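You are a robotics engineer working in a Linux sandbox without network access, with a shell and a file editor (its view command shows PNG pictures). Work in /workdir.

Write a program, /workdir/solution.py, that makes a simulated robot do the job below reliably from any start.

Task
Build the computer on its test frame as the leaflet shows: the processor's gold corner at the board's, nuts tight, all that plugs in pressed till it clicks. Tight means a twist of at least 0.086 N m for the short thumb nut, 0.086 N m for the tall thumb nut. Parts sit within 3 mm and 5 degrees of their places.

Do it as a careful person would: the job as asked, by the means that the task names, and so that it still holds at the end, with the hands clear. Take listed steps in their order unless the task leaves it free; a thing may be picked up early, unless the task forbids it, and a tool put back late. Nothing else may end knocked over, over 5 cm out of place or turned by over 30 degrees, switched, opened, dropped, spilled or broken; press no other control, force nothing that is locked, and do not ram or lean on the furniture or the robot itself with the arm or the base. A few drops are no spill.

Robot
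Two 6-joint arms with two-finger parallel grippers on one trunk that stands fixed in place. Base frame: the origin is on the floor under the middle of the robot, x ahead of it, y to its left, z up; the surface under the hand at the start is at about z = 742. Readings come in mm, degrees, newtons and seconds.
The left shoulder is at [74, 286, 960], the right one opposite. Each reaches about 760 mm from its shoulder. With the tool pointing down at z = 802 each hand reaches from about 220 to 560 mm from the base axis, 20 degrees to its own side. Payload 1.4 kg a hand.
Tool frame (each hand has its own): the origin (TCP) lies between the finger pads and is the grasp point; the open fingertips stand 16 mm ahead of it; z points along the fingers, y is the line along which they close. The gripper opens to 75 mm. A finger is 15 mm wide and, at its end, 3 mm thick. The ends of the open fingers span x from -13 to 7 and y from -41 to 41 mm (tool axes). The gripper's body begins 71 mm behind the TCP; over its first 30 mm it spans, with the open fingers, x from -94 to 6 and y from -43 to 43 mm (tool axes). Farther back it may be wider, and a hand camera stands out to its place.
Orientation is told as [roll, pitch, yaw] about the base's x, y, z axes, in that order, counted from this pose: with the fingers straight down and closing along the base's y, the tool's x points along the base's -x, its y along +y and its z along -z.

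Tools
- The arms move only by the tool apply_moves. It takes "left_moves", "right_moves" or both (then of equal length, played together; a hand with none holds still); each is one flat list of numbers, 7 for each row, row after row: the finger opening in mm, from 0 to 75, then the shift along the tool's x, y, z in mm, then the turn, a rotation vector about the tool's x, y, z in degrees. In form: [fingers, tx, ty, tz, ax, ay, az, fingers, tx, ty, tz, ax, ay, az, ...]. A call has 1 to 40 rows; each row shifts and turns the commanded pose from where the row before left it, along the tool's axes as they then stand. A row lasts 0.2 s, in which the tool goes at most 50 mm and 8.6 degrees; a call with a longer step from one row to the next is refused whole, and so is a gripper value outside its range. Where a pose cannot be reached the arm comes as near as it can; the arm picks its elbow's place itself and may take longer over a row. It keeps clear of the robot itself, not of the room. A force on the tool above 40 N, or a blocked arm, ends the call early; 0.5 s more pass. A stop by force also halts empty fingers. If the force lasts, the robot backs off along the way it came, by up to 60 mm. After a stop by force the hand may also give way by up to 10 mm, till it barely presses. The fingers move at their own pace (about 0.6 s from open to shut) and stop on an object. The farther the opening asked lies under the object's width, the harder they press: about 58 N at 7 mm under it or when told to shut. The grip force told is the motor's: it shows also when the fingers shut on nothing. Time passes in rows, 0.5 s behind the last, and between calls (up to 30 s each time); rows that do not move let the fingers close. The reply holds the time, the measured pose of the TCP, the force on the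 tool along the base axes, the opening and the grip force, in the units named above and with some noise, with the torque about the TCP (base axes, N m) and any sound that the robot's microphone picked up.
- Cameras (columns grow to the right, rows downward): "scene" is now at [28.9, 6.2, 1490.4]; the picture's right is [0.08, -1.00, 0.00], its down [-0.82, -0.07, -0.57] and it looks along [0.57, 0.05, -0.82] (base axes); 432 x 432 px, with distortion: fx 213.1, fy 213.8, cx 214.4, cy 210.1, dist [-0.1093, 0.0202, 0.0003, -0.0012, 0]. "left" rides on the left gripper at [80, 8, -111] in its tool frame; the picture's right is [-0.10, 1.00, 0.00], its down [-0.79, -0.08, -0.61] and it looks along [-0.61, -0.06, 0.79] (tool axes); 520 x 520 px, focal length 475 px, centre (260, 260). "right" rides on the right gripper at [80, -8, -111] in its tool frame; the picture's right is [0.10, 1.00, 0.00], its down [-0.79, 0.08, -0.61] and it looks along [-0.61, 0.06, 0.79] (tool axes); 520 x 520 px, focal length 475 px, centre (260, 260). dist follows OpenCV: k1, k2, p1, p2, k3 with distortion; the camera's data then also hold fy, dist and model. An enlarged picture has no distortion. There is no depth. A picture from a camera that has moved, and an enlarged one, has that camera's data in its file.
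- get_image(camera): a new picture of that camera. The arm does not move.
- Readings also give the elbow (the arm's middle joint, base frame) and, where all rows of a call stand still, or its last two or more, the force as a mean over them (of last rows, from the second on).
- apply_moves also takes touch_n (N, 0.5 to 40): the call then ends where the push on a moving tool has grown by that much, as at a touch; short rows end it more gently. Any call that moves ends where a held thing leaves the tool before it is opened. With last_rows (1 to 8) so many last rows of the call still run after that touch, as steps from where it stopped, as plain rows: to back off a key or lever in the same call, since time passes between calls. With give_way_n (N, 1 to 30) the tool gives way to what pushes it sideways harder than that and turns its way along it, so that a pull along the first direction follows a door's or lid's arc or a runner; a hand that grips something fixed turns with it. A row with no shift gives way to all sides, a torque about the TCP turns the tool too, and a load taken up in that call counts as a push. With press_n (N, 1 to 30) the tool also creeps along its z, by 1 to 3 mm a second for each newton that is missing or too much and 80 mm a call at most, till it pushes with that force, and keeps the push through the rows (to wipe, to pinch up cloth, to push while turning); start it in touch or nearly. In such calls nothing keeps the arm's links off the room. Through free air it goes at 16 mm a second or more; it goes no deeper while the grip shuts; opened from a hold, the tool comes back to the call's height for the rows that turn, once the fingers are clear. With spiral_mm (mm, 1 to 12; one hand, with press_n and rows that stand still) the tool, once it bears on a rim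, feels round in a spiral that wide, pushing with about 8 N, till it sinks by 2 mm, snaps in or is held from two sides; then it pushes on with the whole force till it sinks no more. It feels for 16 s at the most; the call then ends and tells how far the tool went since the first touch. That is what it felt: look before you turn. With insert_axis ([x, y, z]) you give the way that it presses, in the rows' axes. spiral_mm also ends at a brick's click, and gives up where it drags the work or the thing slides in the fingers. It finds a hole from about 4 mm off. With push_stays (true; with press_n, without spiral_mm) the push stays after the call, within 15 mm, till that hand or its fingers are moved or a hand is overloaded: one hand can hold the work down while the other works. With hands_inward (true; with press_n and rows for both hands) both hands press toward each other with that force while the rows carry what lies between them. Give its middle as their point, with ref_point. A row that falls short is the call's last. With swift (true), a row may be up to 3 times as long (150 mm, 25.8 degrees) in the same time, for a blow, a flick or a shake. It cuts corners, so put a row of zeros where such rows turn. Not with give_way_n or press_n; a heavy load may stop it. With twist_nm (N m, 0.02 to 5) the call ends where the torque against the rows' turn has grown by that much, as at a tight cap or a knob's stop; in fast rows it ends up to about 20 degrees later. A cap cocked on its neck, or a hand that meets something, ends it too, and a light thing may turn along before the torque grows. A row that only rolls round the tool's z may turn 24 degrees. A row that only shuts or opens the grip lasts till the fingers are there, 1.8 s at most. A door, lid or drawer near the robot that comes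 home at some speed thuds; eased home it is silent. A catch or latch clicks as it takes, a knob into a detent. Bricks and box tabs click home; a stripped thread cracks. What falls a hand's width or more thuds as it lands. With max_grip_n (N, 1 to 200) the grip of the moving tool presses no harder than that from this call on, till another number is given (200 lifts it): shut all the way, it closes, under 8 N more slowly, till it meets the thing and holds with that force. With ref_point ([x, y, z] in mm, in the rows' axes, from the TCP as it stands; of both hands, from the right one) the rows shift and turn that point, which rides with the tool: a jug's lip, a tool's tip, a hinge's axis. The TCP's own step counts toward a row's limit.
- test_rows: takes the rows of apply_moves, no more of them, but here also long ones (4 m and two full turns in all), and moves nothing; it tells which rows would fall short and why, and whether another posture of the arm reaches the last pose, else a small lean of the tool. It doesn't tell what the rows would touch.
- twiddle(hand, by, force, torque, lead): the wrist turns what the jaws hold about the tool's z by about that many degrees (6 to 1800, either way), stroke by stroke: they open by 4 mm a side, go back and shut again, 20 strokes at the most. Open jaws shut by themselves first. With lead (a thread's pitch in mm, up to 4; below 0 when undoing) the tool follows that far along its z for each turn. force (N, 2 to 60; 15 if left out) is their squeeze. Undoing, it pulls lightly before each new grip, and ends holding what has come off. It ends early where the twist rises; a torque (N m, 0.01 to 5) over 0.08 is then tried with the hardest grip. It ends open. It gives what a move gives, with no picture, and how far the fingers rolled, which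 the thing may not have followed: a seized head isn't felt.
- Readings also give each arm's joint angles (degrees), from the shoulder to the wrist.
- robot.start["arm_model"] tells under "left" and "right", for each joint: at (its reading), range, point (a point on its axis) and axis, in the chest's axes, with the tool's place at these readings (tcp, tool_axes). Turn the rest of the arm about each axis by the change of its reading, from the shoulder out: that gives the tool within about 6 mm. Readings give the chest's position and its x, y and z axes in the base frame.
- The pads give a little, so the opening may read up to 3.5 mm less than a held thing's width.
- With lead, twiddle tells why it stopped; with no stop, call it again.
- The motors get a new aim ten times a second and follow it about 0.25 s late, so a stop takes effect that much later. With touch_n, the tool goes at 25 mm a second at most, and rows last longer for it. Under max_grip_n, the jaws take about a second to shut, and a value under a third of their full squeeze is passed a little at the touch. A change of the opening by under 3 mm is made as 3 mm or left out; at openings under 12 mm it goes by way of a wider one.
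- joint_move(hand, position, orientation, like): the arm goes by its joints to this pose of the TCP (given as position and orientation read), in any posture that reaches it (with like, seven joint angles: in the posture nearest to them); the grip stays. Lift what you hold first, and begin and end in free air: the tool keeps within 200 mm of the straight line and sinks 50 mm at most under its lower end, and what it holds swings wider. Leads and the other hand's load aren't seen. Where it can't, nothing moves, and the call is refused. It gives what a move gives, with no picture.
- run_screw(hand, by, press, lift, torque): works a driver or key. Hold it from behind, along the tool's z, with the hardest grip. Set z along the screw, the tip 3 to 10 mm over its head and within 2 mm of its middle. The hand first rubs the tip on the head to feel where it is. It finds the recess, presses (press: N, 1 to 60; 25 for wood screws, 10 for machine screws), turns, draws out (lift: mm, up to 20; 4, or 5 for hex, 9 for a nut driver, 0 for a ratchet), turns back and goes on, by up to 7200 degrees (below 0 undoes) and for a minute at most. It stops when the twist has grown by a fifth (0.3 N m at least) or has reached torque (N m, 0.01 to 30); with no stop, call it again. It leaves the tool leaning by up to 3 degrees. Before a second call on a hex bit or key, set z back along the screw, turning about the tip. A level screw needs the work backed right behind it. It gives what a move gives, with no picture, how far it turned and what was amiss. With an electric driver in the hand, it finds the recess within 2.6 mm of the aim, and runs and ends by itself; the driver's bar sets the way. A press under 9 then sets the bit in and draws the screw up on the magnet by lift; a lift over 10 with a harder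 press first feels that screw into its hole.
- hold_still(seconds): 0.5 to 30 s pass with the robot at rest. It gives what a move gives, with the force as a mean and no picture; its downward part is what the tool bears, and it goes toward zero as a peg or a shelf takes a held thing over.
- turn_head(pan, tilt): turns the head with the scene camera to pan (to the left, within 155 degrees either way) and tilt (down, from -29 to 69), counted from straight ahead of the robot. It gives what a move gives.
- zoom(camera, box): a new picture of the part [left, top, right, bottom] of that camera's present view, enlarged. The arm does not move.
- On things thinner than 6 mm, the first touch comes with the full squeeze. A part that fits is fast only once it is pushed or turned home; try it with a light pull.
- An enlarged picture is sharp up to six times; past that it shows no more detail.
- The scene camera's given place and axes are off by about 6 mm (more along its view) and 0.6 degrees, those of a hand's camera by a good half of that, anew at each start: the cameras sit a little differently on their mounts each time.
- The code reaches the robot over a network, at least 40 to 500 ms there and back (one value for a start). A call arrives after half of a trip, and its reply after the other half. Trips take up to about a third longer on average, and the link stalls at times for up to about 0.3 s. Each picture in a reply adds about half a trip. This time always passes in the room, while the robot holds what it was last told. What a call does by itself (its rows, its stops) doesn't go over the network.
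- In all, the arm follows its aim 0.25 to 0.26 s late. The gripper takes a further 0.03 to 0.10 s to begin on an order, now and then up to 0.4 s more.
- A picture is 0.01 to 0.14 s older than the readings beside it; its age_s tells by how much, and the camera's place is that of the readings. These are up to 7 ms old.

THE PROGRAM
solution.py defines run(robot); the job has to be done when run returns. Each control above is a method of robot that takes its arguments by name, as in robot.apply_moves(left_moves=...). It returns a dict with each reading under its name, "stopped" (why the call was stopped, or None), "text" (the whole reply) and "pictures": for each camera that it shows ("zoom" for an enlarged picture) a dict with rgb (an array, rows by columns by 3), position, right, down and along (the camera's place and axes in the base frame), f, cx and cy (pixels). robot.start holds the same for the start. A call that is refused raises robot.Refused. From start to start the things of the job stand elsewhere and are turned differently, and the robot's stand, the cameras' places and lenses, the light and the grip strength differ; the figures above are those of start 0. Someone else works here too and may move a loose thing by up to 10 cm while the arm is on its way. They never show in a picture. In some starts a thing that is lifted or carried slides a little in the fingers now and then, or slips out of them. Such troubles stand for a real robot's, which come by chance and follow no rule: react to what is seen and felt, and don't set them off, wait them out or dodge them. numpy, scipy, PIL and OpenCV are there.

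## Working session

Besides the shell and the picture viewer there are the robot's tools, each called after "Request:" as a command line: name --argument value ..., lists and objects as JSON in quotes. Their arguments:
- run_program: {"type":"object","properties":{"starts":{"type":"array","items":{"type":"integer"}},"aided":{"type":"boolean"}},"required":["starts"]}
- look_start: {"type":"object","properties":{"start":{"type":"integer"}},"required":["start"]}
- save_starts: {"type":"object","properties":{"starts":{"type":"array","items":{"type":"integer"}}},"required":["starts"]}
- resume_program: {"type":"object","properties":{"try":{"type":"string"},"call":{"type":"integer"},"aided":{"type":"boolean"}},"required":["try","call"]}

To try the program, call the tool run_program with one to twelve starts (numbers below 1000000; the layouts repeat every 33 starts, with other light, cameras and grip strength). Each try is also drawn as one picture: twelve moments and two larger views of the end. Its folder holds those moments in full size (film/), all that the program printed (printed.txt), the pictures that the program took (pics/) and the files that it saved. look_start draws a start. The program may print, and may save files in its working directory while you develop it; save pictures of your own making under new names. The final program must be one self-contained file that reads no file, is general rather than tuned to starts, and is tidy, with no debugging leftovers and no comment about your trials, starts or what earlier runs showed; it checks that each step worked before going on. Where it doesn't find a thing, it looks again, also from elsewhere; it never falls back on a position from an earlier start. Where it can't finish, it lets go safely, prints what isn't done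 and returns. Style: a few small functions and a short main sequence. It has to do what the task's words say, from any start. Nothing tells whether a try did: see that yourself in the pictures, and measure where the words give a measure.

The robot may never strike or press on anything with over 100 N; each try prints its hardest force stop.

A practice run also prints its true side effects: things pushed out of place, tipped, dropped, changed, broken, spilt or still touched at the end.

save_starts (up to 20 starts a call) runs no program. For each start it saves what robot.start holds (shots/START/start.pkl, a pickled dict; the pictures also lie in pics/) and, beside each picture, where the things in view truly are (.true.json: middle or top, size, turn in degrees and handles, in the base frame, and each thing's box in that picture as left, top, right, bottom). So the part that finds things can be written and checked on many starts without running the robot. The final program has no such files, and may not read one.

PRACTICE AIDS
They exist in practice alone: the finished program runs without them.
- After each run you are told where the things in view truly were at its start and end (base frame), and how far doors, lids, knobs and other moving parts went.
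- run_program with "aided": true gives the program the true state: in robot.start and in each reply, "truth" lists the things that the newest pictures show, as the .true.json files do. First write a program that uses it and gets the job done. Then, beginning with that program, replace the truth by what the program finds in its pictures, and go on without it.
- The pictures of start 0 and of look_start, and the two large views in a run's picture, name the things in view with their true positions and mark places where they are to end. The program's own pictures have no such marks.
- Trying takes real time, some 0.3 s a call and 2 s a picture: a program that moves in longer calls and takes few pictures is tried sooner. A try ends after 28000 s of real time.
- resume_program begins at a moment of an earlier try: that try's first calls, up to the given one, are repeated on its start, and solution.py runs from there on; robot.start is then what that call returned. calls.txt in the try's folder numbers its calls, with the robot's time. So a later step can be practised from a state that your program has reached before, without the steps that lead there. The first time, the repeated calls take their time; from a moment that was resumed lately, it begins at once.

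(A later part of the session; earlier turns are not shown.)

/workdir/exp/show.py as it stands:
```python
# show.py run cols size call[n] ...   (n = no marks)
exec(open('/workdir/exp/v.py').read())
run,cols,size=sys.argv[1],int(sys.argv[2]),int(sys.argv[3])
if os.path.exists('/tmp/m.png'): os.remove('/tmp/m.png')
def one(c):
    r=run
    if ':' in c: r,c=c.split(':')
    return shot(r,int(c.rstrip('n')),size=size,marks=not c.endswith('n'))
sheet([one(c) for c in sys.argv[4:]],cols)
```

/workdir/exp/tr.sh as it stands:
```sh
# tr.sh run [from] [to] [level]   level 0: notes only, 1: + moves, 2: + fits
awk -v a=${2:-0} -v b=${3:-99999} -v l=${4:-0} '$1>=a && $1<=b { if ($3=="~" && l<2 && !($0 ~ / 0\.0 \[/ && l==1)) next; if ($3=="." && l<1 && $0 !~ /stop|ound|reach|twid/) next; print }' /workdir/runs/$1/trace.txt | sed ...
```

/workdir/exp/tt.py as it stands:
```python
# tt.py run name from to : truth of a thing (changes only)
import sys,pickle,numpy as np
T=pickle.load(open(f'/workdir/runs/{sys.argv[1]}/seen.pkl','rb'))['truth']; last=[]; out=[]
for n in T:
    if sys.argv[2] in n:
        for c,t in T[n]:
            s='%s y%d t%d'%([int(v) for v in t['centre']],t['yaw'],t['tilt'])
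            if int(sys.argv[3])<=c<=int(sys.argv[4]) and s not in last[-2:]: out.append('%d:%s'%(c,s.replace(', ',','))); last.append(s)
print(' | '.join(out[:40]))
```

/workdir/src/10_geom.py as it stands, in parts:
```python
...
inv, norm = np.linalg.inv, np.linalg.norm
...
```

```bash
cd /workdir; python exp/show.py 022_start5 6 175 223 226 228 231 231n 245n 802 805 809 817 820 827 >/dev/null; W=150 bash exp/tr.sh 022_start5 1258 1272 1;  W=150 bash exp/tr.sh 022_start5 834 868 0
```

```text
1258 t2875  r n4 p[377.6 -191.3 828.7] F[-0.5 -1.3 17.9] g40.3
1258 t2875 pressed 26 [-1.2 -2.7 -10.7] [-0.5 -1.3 17.9]
1259 t2877  r n4 p[377.2 -191.2 828.3] F[1.6 -0.8 23.5] g40.3
1259 t2877 pressed 31 [-1.6 -2.8 -11.1] [1.6 -0.8 23.5]
1260 t2879  r n4 p[378.6 -190.5 831.2] F[0.7 -0.3 -4.4] g40.3
1262 t2879 off [0.9 -0.6 -1 -0.1 -0.2 0.1]
1263 t2884  r n7 p[379.6 -187.5 844.3] F[-2.3 -0.5 -2.1] g40.3
1263 t2884 pecked [-1.5 0.4 12.7 -0.1 0 0] [-1.4 1.7]
1265 t2884 off [-1.8 1.2 12.8 0.1 0.1 0.1]
1266 t2889  r n4 p[379.6 -188.4 843.5] F[-2.3 -1.2 6.9] g40.3
1266 t2889 pressed 6 [-0.3 -1.1 -0.8] [-2.3 -1.2 6.9]
1267 t2890  r n4 p[379 -189.3 843] F[-5.7 -1.9 11.2] g40.3
1267 t2890 pressed 11 [-0.4 -1.9 -1.3] [-5.7 -1.9 11.2]
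1268 t2892  r n4 p[378.6 -189 842.6] F[-1.6 -1.6 16.7] g40.3
1268 t2892 pressed 16 [-0.8 -1.8 -1.7] [-1.6 -1.6 16.7]
1269 t2894  r n4 p[377.8 -190.1 830.4] F[0.8 0.1 -0.6] g40.3 stops so far: 1, the hardest at 53 N stopped in row 4 (right hand): the force on the tool
1269 t2894 pressed 21 [-2.9 -3.4 -13.9] [0.8 0.1 -0.6]
1270 t2896  r n4 p[377.6 -190 830.1] F[-0.3 -1.6 2.1] g40.3 stops so far: 1, the hardest at 53 N
1272 t2896 off [0.9 -0.6 -0.7 -0.1 -0.2 -0.2]
834 t1901 way [('left', (9.2), array([17 , 2.9, 10.2]), 54), ('right', (16.0), array([-4.1, -1.1, 48.6]), 56)] 4.52 [414 -34 773.2]
849 t1928 pass off [0.8 -1 0.7 0.2 -0.1 0.3]
855 t1944 watcher 2.97 [8.3 289.9 247]
859 t1954 off [2 -0.4 27.1 -0.1 -0.3 0.2]
862 t1960 off [-1.5 -2.5 11.2 -0.5 0.1 0.4]
864 t1967 pecked [-1.3 -2.7 7.9 -0.3 0.3 0.4] [0 0]
866 t1967 off [-2.4 -2.2 8.2 -0.2 0.4 0.6]
867 t1973 pecked [2 1.1 5.3 -0.2 0 0] [1.4 1.6]
```

View /tmp/m.png

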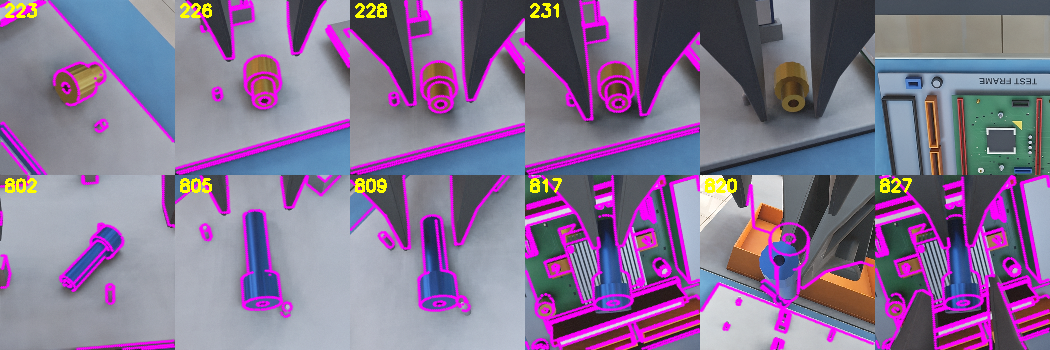

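```bash
cd /workdir; W=150 bash exp/tr.sh 022_start5 813 850 2 | grep "~"; python exp/show.py 022_start5 6 175 817n 820n 821n 823n 826n 827n 836 839 840 842 845 846 >/dev/null; python exp/tt.py 022_start5 "tall" 790 860 | head -20
```

```text
817 t1863 ~ 817 tall thumb nut 0.0 [0 0 0 0 0 0] 0.2s
820 t1874 ~ 820 tall thumb nut 0.0 [0 0 0 0 0 0] 0.2s
821 t1874 ~ 821 tall thumb nut 0.0 [0 0 0 0 0 0] 0.1s
823 t1878 ~ 823 tall thumb nut 0.0 [0 0 0 0 0 -0] 0.2s
824 t1878 ~ 824 tall thumb nut 0.0 [0 0 0 0 0 0] 0.1s
826 t1881 ~ 826 tall thumb nut 0.0 [0 0 0 0 0 -0] 0.1s
827 t1881 ~ 827 tall thumb nut 0.0 [0 0 0 0 0 0] 0.1s
836 t1905 ~ 836 tall thumb nut 0.49 [0 -0.7 0.6 15 -2 2.2] 0.2s
839 t1916 ~ 839 tall thumb nut 0.65 [-1.7 -2.5 1.3 1.2 0.4 -0.1] 0.1s
840 t1916 ~ 840 tall thumb nut 0.51 [0 0 0 0 0 -0.1] 0.0s
842 t1919 ~ 842 tall thumb nut 0.64 [0 -0.1 -0.1 0.1 0.2 -0.2] 0.1s
843 t1919 ~ 843 tall thumb nut 0.5 [0 0 0 0 0 -0.1] 0.0s
845 t1922 ~ 845 tall thumb nut 0.58 [0.1 0.2 0.3 0.1 0.1 -0.2] 0.1s
846 t1922 ~ 846 tall thumb nut 0.49 [0 0 0 0 0 -0] 0.0s
790:[377,324,748] y-144 t85 | 790:[456,247,754] y126 t85 | 815:[452,246,787] y176 t100 | 816:[377,324,748] y-144 t85 | 816:[369,22,913] y122 t52 | 822:[369,22,913] y121 t52 | 823:[377,324,748] y-144 t85 | 825:[368,22,913] y121 t52 | 830:[370,22,912] y120 t53 | 831:[377,324,748] y-144 t85 | 835:[377,14,910] y117 t42 | 847:[377,14,909] y117 t42 | 848:[377,324,748] y-144 t85 | 849:[377,15,909] y117 t42 | 853:[377,15,910] y118 t42 | 854:[377,324,748] y-144 t85 | 854:[418,-38,822] y34 t0 | 856:[417,-38,821] y34 t0 | 857:[377,324,748] y-144 t85 | 860:[416,-35,806] y35 t0
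```

View /tmp/m.png

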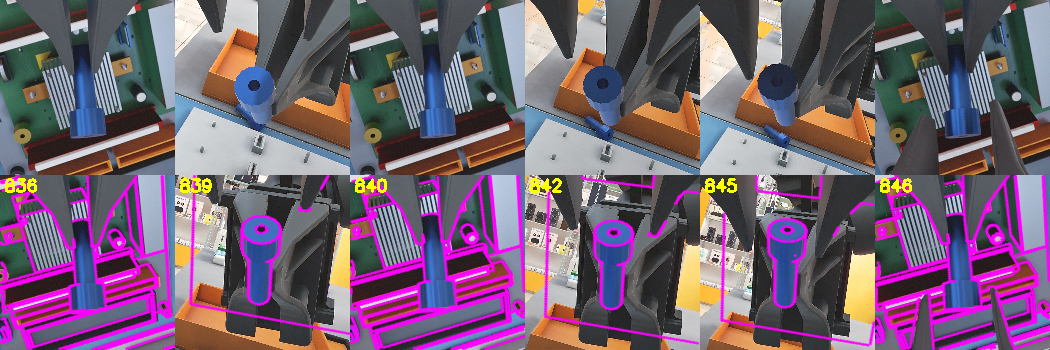

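```bash
cd /workdir; for r in 022_start1 022_start5; do awk '/STEP 14 /{f=1} /STEP 15 /{f=0} f' runs/$r/trace.txt | grep -E "pecked|pressed (6|11|16|21)| off" | sed -e "s/\[ */[/g; s/  */ /g" | awk '{printf "%s ", $3=="pecked"?"\n"$1" P "$4" "$5" "$6" "$7" "$8" "$9:($3=="pressed"?"|"$4"N "$7:"OFF"$4" "$5" "$6)}' | head -16 | cut -c1-170; echo; done
cat > exp/wt.py <<'E'
import re,sys,numpy as np,collections
W=collections.defaultdict(list)
for r in sys.argv[1:]:
    step=None
    for l in open(f'runs/{r}/trace.txt'):
        m=re.search(r'STEP (\d+) (.*)',l)
        if m: step=m[2]
        m=re.search(r'\. apply ([lr]) n(\d+) p\[(.*?)\] F\[(.*?)\] g([\d.]+)',l)
        if m and step and int(m[2])>=2:
            p=np.array(m[3].split(),float);F=np.array(m[4].split(),float);g=float(m[5])
            W[r,step,round(g)].append(F[2]) if p[2]>800 else 0
for k,v in W.items():
    if any(s in k[1] for s in('power','finned','main','graph')) and len(v)>1 and k[2]<70: print(k,len(v),np.round(np.median(v),1))
E
python exp/wt.py 022_start1 022_start5
```

```text
OFFoff [-0.1 0.9 OFF[6.4 -0.9 25.8 OFF[-0.4 -3.4 13.1 
853 P [-0.9 -0.8 5. -0.2 0.1 0.2] OFF[-0.8 0.3 4.6 |6N -5.9] |11N -6.7] |16N -8.3] |21N -9.2] OFF[-0.4 0.2 -0.4 
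864 P [-0.7 -1. 5.3 -0.2 0.2 0.2] OFF[-0.7 0. 4.9 |6N -5.5] |11N -7. |16N -8.5] |21N -9. OFF[-0.1 0.1 -0.2 
875 P [-1.5 0.3 3.5 -0.6 0.2 0.3] OFF[-0.7 -0.6 3.1 |6N -4.2] |11N -5.2] |16N -6.6] |21N -7. OFF[-0.7 0.3 -0.5 OFF[0.2 -0.8 15.4 
888 P [0.4 -2.6 7.2 -0.5 0.4 -0. OFF[-0.3 -0.8 6.6 |6N -7.7] |11N -8.8] |16N -9.7] |21N -10.8] OFF[-0.7 0.4 -0.6 
899 P [-0.4 -1.3 4. -0.8 0.6 0.2] OFF[-0.9 -0.1 3.7 |6N -3.8] |11N -6.2] |16N -7.4] |21N -8.3] OFF[-0.8 0.9 -1.2 
910 P [1.8 -0.5 12.2 -0.2 -0.1 0. OFF[3.1 0. 13.2 OFF[-5.1 2.6 32.6 OFF[1. -2. 23.1 
928 P [-1.7 -0.3 7.1 -0.6 -0.2 0.4] OFF[-0.8 0.4 5.6 |6N -5.8] |11N -7.2] |16N -8.5] |21N -10. OFF[0.1 0.2 0.8 
938 P [0.9 -2.3 12.1 -0.3 -0.2 -0.1] OFF[-0.9 -1.2 10.6 |6N -11.9] |11N -12. |16N -14. |21N -14.7] OFF[-0.7 0.3 -0.2 
950 P [0.3 -1.3 8.3 -0.1 0.1 -0.1] OFF[-0.5 -0.6 8.4 |6N -8.6] |11N -10.6] |16N -11.1] |21N -12.6] OFF[-1.1 1.2 -0.5 OFF[1.7 1.4 18.2 
964 P [-0.6 -0.7 5.5 -0.4 0.5 -0.2] OFF[-0.5 -0.1 5.2 |6N -6. |11N -6.9] |16N -8.4] |21N -9.2] OFF[-0.3 1.3 -0.1 
975 P [1. -1.7 5.7 -0.7 0.3 -0.1] OFF[-0.6 -0.5 5.5 |6N -5.1] |11N -7.1] |16N -8.4] |21N -9.5] OFF[-0.4 1. 0.1 
986 P [5. -0.5 13.7 0.2 -0.4 -0.1] OFF[3.6 1.7 13.5 OFFoff [0.9 -0.1 OFF[1.7 8.4 36.4 OFF[1.3 -0.3 19.4 
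1040 P [-0.6 1. 5.3 0.2 0.4 0.1] OFF[-0.5 0.9 5.3 |6N -5.5] |11N -7.2] |16N -8.6] |21N -9.6] OFF[-0.5 1.2 -0.3 
1052 P [-0.6 -0.3 6. 0.1 0. -0. OFF[-1.1 0.6 4.8 |6N -5.8] |11N -6.4] |16N -7.7] |21N -8.7] OFF[-0.8 0.4 -0.6 
1064 P [-0.9 -1.1 2.4 0.2 0.3 -0.2] OFF[-0.8 0.7 2.8 |6N -3.4] |11N -4.7] |16N -5.4] |21N -7. OFF[-0.1 1.2 0.3 OFF[1.4 0.7 15.1 

OFFoff [-0.1 -0.6 OFF[0.1 -3.9 37.7 OFF[0.4 -0. 17.8 
1133 P [0.8 -1. 8.4 -0.2 -0.1 -0.2] OFF[1.1 -0.1 8.5 |6N -8.9] |11N -9.4] |16N -9.9] |21N -10.4] OFF[1.2 -0.1 -0.3 
1145 P [1.5 -0.6 7.2 -0.2 -0. -0.3] OFF[1.1 -0.2 7. |6N -7.2] |11N -8.2] |16N -8.6] |21N -9. OFF[1.5 0.1 -0.9 
1157 P [0.1 -1. 7. -0.4 -0.2 -0.1] OFF[0.7 1.3 5.5 |6N -7.1] |11N -8.1] |16N -8.5] |21N -8.7] OFF[1.5 -0.4 -0.7 OFF[0.1 -0.7 15.7 
1173 P [1.6 -1.9 6.9 -0.1 -0.8 -0.2] OFF[0.7 -0.7 8.4 |6N -8.9] |11N -9.4] |16N -10.4] |21N -10.5] OFF[0.6 -0.6 -1.2 
1185 P [-1.9 2. 13.4 0.4 -0. -0.1] OFF[-2.9 2.7 13.3 
1188 P [2.5 -0.9 6.9 0.1 -0.7 -0.3] OFF[1.2 -0.4 6.2 |6N -7.3] |11N -7.8] |16N -8.2] |21N -8.5] OFF[1.4 0.1 -1. OFF[-1. 0.1 35.7 OFF[0.9 0.4 18.3 
1212 P [1.4 -1.3 6.8 -0.1 -0.1 -0.4] OFF[0.1 -0.6 6. |6N -7.4] |11N -8.1] |16N -8.3] |21N -8.9] OFF[-0.1 -0.5 -1.7 
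1224 P [1.2 -0.9 8.5 -0.3 -0.2 -0. OFF[0.8 -0.5 8.6 |6N -9.8] |11N -10.3] |16N -10.7] |21N -11.2] OFF[0.6 -0.4 -1. 
1236 P [-0.4 -0.9 7.4 -0.4 -0.1 -0. OFF[0.4 -0.6 6.8 |6N -7.7] |11N -8.5] |16N -8.9] |21N -9.3] OFF[0.6 -0.5 -1.3 OFF[-1.2 1.1 18.5 
1251 P [1.3 -1.4 7.5 -0.3 -0.6 -0.1] OFF[0.6 -0.7 7.8 |6N -8.6] |11N -9.1] |16N -9.5] |21N -9.9] OFF[0.9 -0.6 -1. 
1263 P [-1.5 0.4 12.7 -0.1 0. 0. OFF[-1.8 1.2 12.8 |6N -0.8] |11N -1.3] |16N -1.7] |21N -13.9] OFF[0.9 -0.6 -0.7 
1273 P [1.5 -1.5 -0.2 -0.3 -0.4 -0.1] OFF[0.9 -0.7 -0.5 |6N -0.8] |11N -1.3] |16N -1.6] |21N -2.2] OFF[0.8 -0.5 -0.9 OFFoff [-0. 1. OFF[-1.8 2.3 29.5 OFF[2.2 -2. 18.8 
1336 P [0.3 -1.9 6.4 -0.4 -0.3 -0.1] OFF[0.9 -0.9 6. |6N -6.9] |11N -7.4] |16N -7.8] |21N -8.3] OFF[0.6 -0.9 -1.2 
1348 P [0. -3.3 6.2 -0.6 -0.7 0. OFF[0.5 -0.2 6.3 |6N -6.7] |11N -7.5] |16N -8.2] |21N -8.7] OFF[1. 1.4 -0.4 
1360 P [0.9 2.5 12.6 0.4 -0.3 -0.2] OFF[-0.2 3.4 12.2 OFF[1.1 -1.1 18. 

('022_start1', 'main board', 56) 2 -0.2
('022_start1', 'main board', 44) 2 -4.2
('022_start1', 'finned cooler', 58) 4 -0.1
('022_start1', 'graphics card', 26) 4 1.0
('022_start1', 'graphics card', 14) 16 6.2
('022_start1', 'power supply', 51) 9 -0.1
('022_start1', 'power supply', 40) 237 3.2
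('022_start1', 'power supply', 52) 5 -2.3
('022_start5', 'main board', 56) 2 0.3
('022_start5', 'main board', 44) 3 -2.5
('022_start5', 'finned cooler', 69) 2 -0.9
('022_start5', 'finned cooler', 57) 5 -0.5
('022_start5', 'graphics card', 26) 4 0.5
('022_start5', 'graphics card', 14) 8 3.2
('022_start5', 'power supply', 51) 9 0.9
('022_start5', 'power supply', 40) 251 3.8
('022_start5', 'power supply', 52) 5 -2.8
```

```bash
cd /workdir; W=150 bash exp/tr.sh 022_start1 824 858 1; W=150 bash exp/tr.sh 022_start1 1104 1160 1 | grep -v "pressed\|twin" | head -24; W=150 bash exp/tr.sh 022_start1 912 1104 1 | grep -B8 -A3 "g5[0-2]" | head -24
```

```text
824 t1811  r n4 p[264 30.4 886.2] F[5.4 9.7 0.6] g26.1
824 t1811 STEP 14 power supply
824 t1811 STATE 14
825 t1818  l n26 p[150.1 517.9 995.3] F[0 -0.9 -1.1] g75.0
826 t1824  r n27 p[350.4 -281.5 954] F[1.6 0.2 0.6] g74.9
829 t1832  r n27 p[341.6 -486.4 894.1] F[-1 1.3 -1.5] g74.9
831 t1832 way [('right', (40), array([0 , -7.9, 75.4]), 40)] 2.76 [511.7 37.4 749.2]
832 t1841  r n19 p[463.5 -352.6 875] F[1.6 -0.8 -0.2] g50.9
835 t1843  r n2 p[465.3 -349.7 848.9] F[0.5 -0.1 2.9] g50.9
837 t1845  r n2 p[464.7 -350.6 822.8] F[-0.4 -0.8 2.2] g50.9
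838 t1845 grasp off [-0.1 0.9 -1.2 0 0 -0.1]
839 t1848  r n1 p[464.6 -350.8 822.1] F[-1.8 0 0.1] g40.3
840 t1850  r n4 p[441.6 -348.1 843.5] F[-0.3 -0.3 -7.4] g40.3
841 t1851  r n3 p[460.6 -350.1 863] F[4.2 -1.2 -7.7] g40.3
842 t1856  r n22 p[519 28.3 852.4] F[-0.1 1.1 -4.7] g40.3
843 t1856 watcher 2.58 [-207.8 206.4 242.2]
844 t1863  l n19 p[389.3 165.4 950.2] F[-1.8 1.7 1] g75.0
847 t1863 off [6.4 -0.9 25.8 -0.7 -0.8 0.1]
848 t1866  r n1 p[510.5 25.3 837.5] F[8.7 4 -6.3] g40.3
850 t1866 off [-0.4 -3.4 13.1 -0.7 0 -0.3]
851 t1869  r n1 p[512 28.8 843.8] F[-3.9 -1.6 -5.6] g40.3
852 t1870  r n1 p[511.6 27.6 840.6] F[-9.7 -4.7 -6.2] g40.3
853 t1873  r n6 p[510 27.9 828.3] F[4.5 2 -3.7] g40.3
853 t1873 pecked [-0.9 -0.8 5 -0.2 0.1 0.2] [0 0]
855 t1873 off [-0.8 0.3 4.6 -0.1 0.2 0.2]
856 t1876  r n4 p[510.2 27.5 822.1] F[1.1 0 1.4] g40.3
856 t1876 pressed 6 [0.1 -1.4 -5.9] [1.1 0 1.4]
857 t1878  r n4 p[510.1 26.3 821.3] F[6 2 6] g40.3
857 t1878 pressed 11 [0.1 -2.8 -6.7] [6 2 6]
858 t1880  r n4 p[508.9 26.7 819.7] F[-9.3 -5.5 8.6] g40.3
858 t1880 pressed 16 [-1.4 -2.8 -8.3] [-9.3 -5.5 8.6]
1104 t2282  l n7 p[514.7 39.5 837.9] F[8 -1.9 -0.5] g40.3
1104 t2282 pecked [3.7 -3.3 13.8 -0.1 -0.3 -0] [2.4 -2.5]
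1106 t2282 off [3.5 -2.5 13.9 -0.1 -0.5 -0]
1106 t2282 TROUBLE the power supply did not go into its seat
1107 t2285  r n1 p[336 -68.5 931.8] F[0.5 -0.6 -0.1] g75.0
1108 t2286  l n3 p[514.7 39.9 876.7] F[-0.5 0.6 -6.7] g40.3
1109 t2295  l n36 p[157.9 525.3 1008.9] F[1.2 1.7 -3.1] g40.3
1110 t2300  r n23 p[156.9 -518 1000.1] F[-0.3 1.3 -2] g75.0
1120 t2300 way [('left', (41.3), array([-0.1, 6.3, 75.9]), 4)] 0.9 [511.9 37 749.4]
1121 t2316  l n36 p[503.3 47.9 842.8] F[-0.2 0.2 -4.3] g40.3
1122 t2316 watcher 2.97 [-318.4 -108.5 175.6]
1123 t2323  r n23 p[314.6 -33.4 913.4] F[0.4 -1.1 -0.5] g75.0
1125 t2323 ~ 1125 frame 0.0 [0 0 0 0 0 -0] 0.4s
1126 t2323 off [-13.4 8.6 17.2 2.5 1.8 0.2]
1127 t2327  l n1 p[509.7 45 841.4] F[-5.7 2.6 -6.5] g40.3
1128 t2327 ~ 1128 frame 0.0 [0 0 0 0 0 -0] 0.4s
1129 t2327 ~ 1129 frame 0.0 [0 0 0 0 0 -0] 0.4s
1129 t2327 off [-3.4 3.4 16.5 1 0.5 0]
1130 t2330  l n1 p[510.6 44 839.6] F[6.1 -2.9 -5.8] g40.3
1131 t2332  l n1 p[510.7 44.7 841] F[0.7 -0.8 -6.9] g40.3
1132 t2334  l n6 p[510.4 42.1 831.3] F[2.5 -1 -4] g40.3
1132 t2334 pecked [-1.2 -0.3 6.8 0.1 0.2 0] [0 0]
1133 t2334 ~ 1133 frame 0.0 [0 0 0 0 0 0] 0.4s
1134 t2334 ~ 1134 frame 0.0 [0 0 0 0 0 0] 0.3s
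989 t2073  l n1 p[447.2 196.9 946.2] F[0.6 0.9 0.4] g75.0
990 t2075  r n4 p[519.7 28.8 882.8] F[-16.5 -8.7 -9.1] g40.3
990 t2075 way [('right', (41.3), array([-0.2, -9 , 75.1]), 37)] 5.18 [387 -131 742]
991 t2084  l n33 p[149.5 520.4 1002.6] F[0.6 -0.9 -1.8] g75.0
992 t2089  r n22 p[367.6 -126.7 842.4] F[0.3 0.7 -2.6] g40.3
995 t2092  r n2 p[376.3 -131.4 820.5] F[-6.3 -4.3 -3.4] g40.3
996 t2094  r n4 p[379.2 -129.4 815] F[-0.8 -0.3 -1.4] g40.3
997 t2096  r n4 p[379.8 -129.7 815.4] F[-0.6 -0.7 -6.2] g40.3
998 t2097  r n1 p[386.8 -124.8 822] F[-1.2 0 -3.4] g52.2
999 t2099  r n4 p[405.9 -113.9 895.3] F[-0.9 -1.2 -2.3] g52.2
1000 t2104  r n22 p[154.8 -519.4 1001] F[0.2 -0.2 -1.1] g52.2
1011 t2120  r n24 p[318.1 -254.3 947.9] F[1.6 0.7 0.6] g75.0
1014 t2130  r n32 p[225.1 -35.8 888.1] F[0.1 -2.3 -0.8] g75.0
1016 t2130 way [('left', (40), array([0 , 6.2, 76.7]), 30)] 2.43 [511.6 37.1 749.5]
1017 t2141  r n28 p[156.4 -520.1 1002] F[0.3 0.9 -1.5] g75.0
1018 t2150  l n38 p[382 -127.7 860.6] F[-1.6 3.9 -0.1] g51.0
1021 t2152  l n2 p[380.3 -124.7 841.5] F[-0.1 2 -0.5] g51.0
1023 t2154  l n1 p[384 -125.6 844.8] F[-5.6 9.4 -1.2] g51.0
1024 t2155  l n1 p[381.7 -126.8 842.3] F[-1.7 3.9 -0.2] g51.0
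1025 t2157  l n2 p[381.6 -128.1 819.3] F[2.6 -3.9 0.4] g51.0
1027 t2158  l n1 p[382.8 -127.2 818.5] F[7.9 -12.7 -0.7] g51.0
1027 t2158 grasp off [0.9 -0.1 -0.1 0 -0.2 -0]
1028 t2160  l n1 p[382.5 -127 817.4] F[1.5 -2.3 -0.7] g40.3
1029 t2162  l n4 p[375 -116.5 838.5] F[-1.7 3 -7.9] g40.3
```

```bash
cd /workdir; for r in 021_start0 021_start4 021_start7 021_start9 022_start1 022_start5; do awk '/STEP /{s=$4} / seated/{ $1="";$2="";$3=""; printf "%s:%s ", s, $0}' runs/$r/trace.txt | sed -e "s/\[ */[/g; s/  */ /g"; echo; done; for n in "processor" "cooler" "tall" "short" "power" "main"; do python exp/tt.py 022_start5 "$n" 1040 1777 | tail -c 200; done; cat exp/ed.py exp/fake.py exp/t_fake.py exp/fk.sh
```

```text
0: [-0. -0.4 -1. 0.1 0.1 -0. ] 1: [-0.1 0. 3.1 -0.2 0.1 -0.2] 2: [-0.3 -0.1 2.9 -0.1 0.7 -0.8] 3: [0.7 -1.5 0.7 -0.5 0.6 -0.3] 4: [5.7 1.2 0.6 -0.1 -1. 0.1] 5: [-2.2 0.3 3.4 -0.2 1.6 -0.4] 6: [1.4 -0.1 1.6 -0.6 0.3 0.2] 7: [-0.9 0.1 -1.1 -0. -0.8 0.1] 8: [0.5 -0.2 -1.7 -0. -0.8 -0.3] 9: [-0.3 -0.9 1.3 0.1 0.5 -0.3] 10: [0.2 -0.1 5.5 0. -0. -0.9] 11: [-0.1 -0.4 5.5 -0. 0. -1.7] 12: [-1.3 -0.9 0.9 0.1 0.3 -0.3] 13: [4.1 0.3 -1.1 -0.1 -1.8 0.5] 15: [-2.2 1.3 -0.7 0.7 0.2 -0.1] 16: [-1.2 0.3 -0.9 0.2 1.7 0.2] 17: [0. 0.1 -0.5 0.2 0.7 -0.7] 
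0: [-0. -0.4 -0.8 0.1 0.2 0.2] 1: [-0.1 -0.1 3.3 0.2 0.3 0.3] 2: [0.4 0.2 3. 0.1 0.3 1.9] 3: [0.4 -0.6 0.8 -0.3 -0.6 -0.1] 4: [0.1 0. 0. 0.2 0.2 -1. ] 5: [0.1 -0.2 0.9 -0.5 -0.4 -0.4] 6: [-1.8 -0.2 -1.1 -0.1 1.2 -0.4] 7: [-3.1 1.1 -0.7 -0. 4.3 0. ] 8: [0.4 -0.4 -1.6 0.1 -0.6 -0.2] 9: [0.5 -1. 1.2 -0. -0.2 -0. ] 10: [0.2 -0. 5.6 0. -0. -1.4] 11: [0.3 -0.3 5.7 -0.3 -0.2 3.1] 12: [2.2 -0.7 0.5 -0.1 0.2 -0.3] 13: [4.1 0.2 -0.4 0.2 -2. 0.1] 15: [-4.9 4.8 24.1 0.2 0.3 -0.5] 16: [-0.4 0.7 -1.3 0.5 0.6 -0.6] 
0: [0.7 -0.3 -1.1 0. 0.1 -0.3] 1: [0.1 0.1 3. -0.1 0.1 -0.9] 2: [-0.3 -0.2 3.2 0.1 -0.2 -8.4] 4: [0. 0.1 0.3 0.1 0.1 0.6] 5: [0.5 -0.5 1.8 -0.8 9.5 -0.4] 
0: [0.9 -0.6 -0.9 0. 0.2 0.2] 1: [-4.6 -1.2 6.7 0.1 -0.6 0.2] 2: [0.6 0.3 3. -0.1 0.2 1.8] 4: [-0.7 0.1 1.2 0. 0.4 -1.6] 5: [-0. 0. 1. -0.1 -1.1 -0.2] 6: [0.7 -0.1 -1.1 -0. 1.4 -0.2] 7: [-0.2 0.1 -1.5 0. 0.4 -0. ] 8: [0.6 -0. -1.7 0. -1.2 -0. ] 10: [-0.1 0. 5.3 -0. -0.1 -2.2] 11: [-0.2 0.2 5.6 -0.2 0.2 -1.8] 12: [9.8 -10.5 -28.1 -3.4 -2.4 -1.1] 13: [2.3 -1.8 -0.2 0.2 -2.2 -0.4] 16: [-1.5 0.3 -0.4 0.1 1.3 -0.2] 17: [0.4 0.5 -2.7 0.7 -0.3 -0.6] 18: [0.9 -0. 1.4 1.9 -0.4 -2.6] 
0: [-0.4 -0.7 -0.6 0. 0.1 0.1] 1: [0.1 -0.5 3.7 0.2 0.1 -8.1] 2: [-0. 0.7 4. -0.2 -0.4 8.3] 3: [-0.4 -0.3 0.8 -1.2 -0.9 -0.2] 9: [-0.5 -0.6 0.9 0.2 0.1 0.1] 10: [0.1 0. 5.1 -0. 0. 0.2] 11: [-0. 0.7 5.1 -0. 0.1 1.3] 
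0: [-0.2 -0.4 0.2 -0.3 0.1 -0.1] 1: [0.5 0.6 4.1 0.3 0.3 2.1] 2: [0.4 0.9 3.7 0.1 0.2 -0.4] 3: [-0.4 0.3 0.8 -0.5 -0.6 -0. ] 9: [0.3 0.9 1.5 -0.2 -0.2 -0.1] 10: [0.2 -0. 5.3 0. 0.1 1.4] 11: [-0.2 0.5 6.5 -0.2 0.1 0.2] 
1040:[373,-36,769] y-90 t0
1040:[373,-37,789] y-90 t0 | 1089:[373,-37,807] y-90 t0
1040:[328,-36,795] y74 t0 | 1040:[418,-37,795] y-13 t0 | 1157:[328,-36,795] y75 t0 | 1164:[418,-37,795] y-12 t0
1040:[460,50,774] y-26 t0 | 1040:[308,-70,774] y-85 t0 | 1069:[308,-70,774] y-84 t0 | 1070:[460,50,774] y-26 t0 | 1450:[460,50,774] y-25 t0 | 1526:[308,-70,774] y-84 t0
4,-191,799] y-90 t0 | 1213:[384,-191,798] y-90 t0 | 1215:[384,-191,791] y-90 t0 | 1216:[384,-191,790] y-90 t0 | 1224:[385,-191,800] y-90 t0 | 1227:[385,-191,791] y-90 t0 | 1228:[384,-191,790] y-90 t0
1040:[385,-24,779] y-90 t0 | 1147:[385,-25,779] y-90 t0
def sub(f,*pairs):
    s=open('/workdir/src/'+f).read()
    for a,b in zip(pairs[::2],pairs[1::2]):
        assert a in s,(f,a); s=s.replace(a,b)
    open('/workdir/src/'+f,'w').write(s)
def between(f,a,b,new):
    s=open('/workdir/src/'+f).read(); i=s.index(a); j=s.index(b,i+1) if b else len(s)
    open('/workdir/src/'+f,'w').write(s[:i]+new+s[j:])
def note(*a): pass
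def truth(s):
    out={}
    for n in('scene','left','right'):
        for t in json.load(open(f'/workdir/shots/{s}/pics/000_{n}.true.json'))['things']:
            l=out.setdefault(t['name'],[])
            if not any(norm(np.array(t['centre'])-u['centre'])<3 for u in l): l.append(t)
    return out
def surveyed(s):
    R=pickle.load(open(f'/workdir/runs/006_start{s}/survey.pkl','rb')); pics=[r['pictures']['zoom'] for r in R[1:]]
    class Fake:
        start=globals()['start'](s); Refused=KeyError
        def turn_head(self,**k): return {}
        def get_image(self,camera): return R[0]
    b=Bench(Fake()); b.face_table()
    for a in b.arms:
        a.take(shift(150,520*SIDE[a.side],1000)@turn(z=40*SIDE[a.side])@OVER); a.aim=a.joints
    def ov(): b.view=mosaic(pics,b.head.pose()); return b.view
    b.overview=ov; survey(b); return b
def laid(s):
    L=pickle.load(open(f'/workdir/exp/lay{s}.pkl','rb'))
    class Fake: start=globals()['start'](s)
    b=Bench(Fake())
    for a in b.arms:
        a.take(shift(150,520*SIDE[a.side],1000)@turn(z=40*SIDE[a.side])@OVER); a.aim=a.joints
    for t,sol,P in zip((b.table,b.frame,*b.trays),(TABLE,FRAME,LEFT_TRAY,RIGHT_TRAY),(L['table'],L['frame'],*L['trays'])): t.solids=sol; t.local=P
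    for i,(p,P) in enumerate(zip(b.parts,L['parts'])):
        if i<12: p.solids=p.kind.solids
        elif P is not None: p.put(None,P,(1,)*6,stray=True)
    return b
# vision-free dry run of the whole job on surveyed layouts
import traceback
exec(open('exp/v.py').read()); exec(open('src/90_main.py').read()); exec(open('exp/fake.py').read())
VERB=int(os.environ.get('V',0)); TRIES=3
def note(*a):
    if a[0]=='way': OUT.append(''.join('%s%d'%(h[0][0],h[3]) for h in a[1])+'=%.1f'%a[2])
    if a[0]=='  tighten': OUT.append('T%s%d/%d/%d=%.1f'%(a[2][0],a[3],a[4],a[5],a[1]))
    if a[0]=='  watcher': OUT.append('w%.0f'%a[1])
    if a[0]=='handles': OUT.append('H%s'%a[1][:2])
    if a[0]=='TROUBLE': OUT.append('TROUBLE %s'%a[1])
    if VERB: print(*a)
class Sim:
    def __init__(s,b): s.b=b; s.pose={a.side:chain(a.side,a.joints)[0] for a in b.arms}; s.gap={a.side:75 for a in b.arms}; s.width={}; s.t=0; s.snap=False; s.turned=0
    def reply(s,text='',stopped=None):
        r=dict(text=text,stopped=stopped)
        for k,P in s.pose.items(): r.update({k+'_position':P[:3,3],k+'_orientation':Rotation.from_matrix(P[:3,:3]*[-1,1,-1]).as_euler('xyz',degrees=True),k+'_finger_gap':s.gap[k],k+'_contact_force':[0,0,0]})
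        return r
    def apply_moves(s,**k):
        for a in s.b.arms:
            if a.side+'_moves' not in k: continue
            rows=np.reshape(k[a.side+'_moves'],(-1,7)); f=3 if k.get('swift') else 1; s.t+=len(rows)*.2+.8
            assert len(rows)<=40 and norm(rows[:,1:4],axis=1).max()<50*f and norm(rows[:,4:],axis=1).max()<8.6*f,rows
            if k.get('twist_nm') and s.turned>2200: return s.reply('stopped: the torque grew; the commanded pose is now the measured one','torque')
            for r in rows:
                P=s.pose[a.side]=s.pose[a.side]@shift(*r[1:4])@turn(*r[4:]); s.turned+=max(r[6],0)*(r[0]==0)
                d=distance_to(CHEST,apply(P,BODY_DOTS)).min()
                if d<2: OUT.append('CHEST%.0f'%d)
                if 0<=s.gap[a.side]: 
                    near=apart((a.shoulder,P),(a.other().shoulder,s.pose[a.other().side]))
                    if near<135: OUT.append('ARMS%.0f'%near)
            s.gap[a.side]=rows[0,0] or s.width[a.side]
        t,s.snap='snap'*s.snap,False
        return s.reply(t)
_close,_stroke,_handles,_tighten=close_on,stroke,handles,tighten
def close_on(b,p,h): b.robot.width[h.arm.side]=h.width-1; _close(b,p,h)
def stroke(p,a,*r): a.bench.robot.width[a.side]=14; return _stroke(p,a,*r)
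def tighten(b,*r): b.robot.turned=0; _tighten(b,*r)
def handles(b,m):
    pair=_handles(b,m); b.robot.width={h.arm.side:h.width for h in pair}; return pair
Arm.land=lambda s,poses,f,p: s.glide(*poses)
def push(s,pose,f,p): s.bench.robot.snap=bool(f[2]<-10); s.glide(pose); return True
Arm.push=push; Bench.look=lambda s,a:1; Bench.examine=lambda *a:1; Bench.picture=lambda *a:1; World.observe=lambda *a:1; Part.turn_round=lambda *a:False
World.impose=lambda *a:None; DRAG=DRAG*0
_draw=draw_frame
def draw_frame(b,m):
    global lead
    keep=lead; lead=lambda *a:0
    try: _draw(b,m)
    finally: lead=keep
def spot(b,p,*a,**k): return bool(p.solids)
def survey(b):
    for a in b.arms: a.park()
for s in map(int,sys.argv[1:]):
    b=laid(s); b.robot=Sim(b); OUT=[]; t0=time.time()
    for p in b.parts:
        if not p.solids: p.put(None,shift(200,150,748)@p.kind.rests[1],(1,)*6,stray=True)
        elif p.stray:
            P=p.pose(); 
            if tilt_of(P)<25: P=shift(*P[:3,3])@turn(z=yaw_of(P))
            p.local=shift(z=-b.heights(p,b.chest,*b.arms).headroom(P[None],p.kind.feet,0)[0])@P
    persist(bring_frame_near,b)
    for i,(kind,on_board,seat) in enumerate(STEPS):
        part=next(p for p in b.parts if p.kind is kind and not p.fitted); OUT.append('|%d'%i); t=time.time(); parent=b.board if on_board else b.frame
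        try: persist(mount,b,part,parent,seat)
        except Exception as e:
            part.fitted=True; part.settle(parent,seat,(1,)*6)
            for a in b.arms: a.release(); a.lift(40); a.park()
        if time.time()-t>15: OUT.append('(%.0fs)'%(time.time()-t))
    print(s,' '.join(k for k,_ in itertools.groupby(OUT)).replace(' |','|'),'sim %.0f cpu %.0f\n'%(b.robot.t,time.time()-t0),flush=True)
# fk.sh starts... : dry runs on two cores
export OMP_NUM_THREADS=1 OPENBLAS_NUM_THREADS=1; cd /workdir
printf '%s\n' "$@" | xargs -P2 -I{} sh -c 'timeout 1500 python exp/t_fake.py {} > /tmp/fk{}.txt 2>&1'
for s in "$@"; do tail -n 4 /tmp/fk$s.txt | cut -c1-${W:-1100} | grep .; done
```

```bash
cd /workdir; cat > exp/wt.py <<'E'
import re,sys,numpy as np,collections
W=collections.defaultdict(list)
for r in sys.argv[1:]:
    step=None; L=[]
    for l in open(f'runs/{r}/trace.txt'):
        m=re.search(r'STEP (\d+) (.*)',l)
        if m: step=m[2]
        if 'grasp off' in l: L=[1]
        m=re.search(r'\. apply ([lr]) n(\d+) p\[(.*?)\] F\[(.*?)\] g([\d.]+)',l)
        if m and step and L:
            L.append((np.array(m[3].split(),float),np.array(m[4].split(),float)))
            if len(L)==3: W[step].append((L[2][0][2]-L[1][0][2],np.linalg.norm((L[2][0]-L[1][0])[:2]),L[2][1][2])); L=[]
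for k,v in W.items(): print(k,len(v),np.round(np.median(v,0),1))
E
python exp/wt.py 022_start1 022_start5 021_start0 021_start4 021_start7 021_start9
```

```text
main board 9 [25.6 13.4 -5. ]
short thumb nut 17 [44.7  1.  -1.9]
processor 7 [44.6  1.3 -2.5]
beeper 10 [44.7  0.7 -2.2]
wireless card 6 [44.8  0.9 -1.4]
coin cell 6 [44.8  1.  -1.4]
memory module 10 [42.1  1.  -2. ]
finned cooler 5 [42.2  1.8 -2.9]
tall thumb nut 10 [44.4  1.2 -2. ]
cooler fan 5 [44.8  1.1 -3.4]
graphics card 5 [38.4  6.5 -3.3]
power supply 6 [25.4 10.4 -7.6]
solid state drive 10 [40.6  1.4 -2.2]
boot stick 6 [44.8  0.9 -1.8]
aerial 7 [43.6  0.6 -1.7]
```

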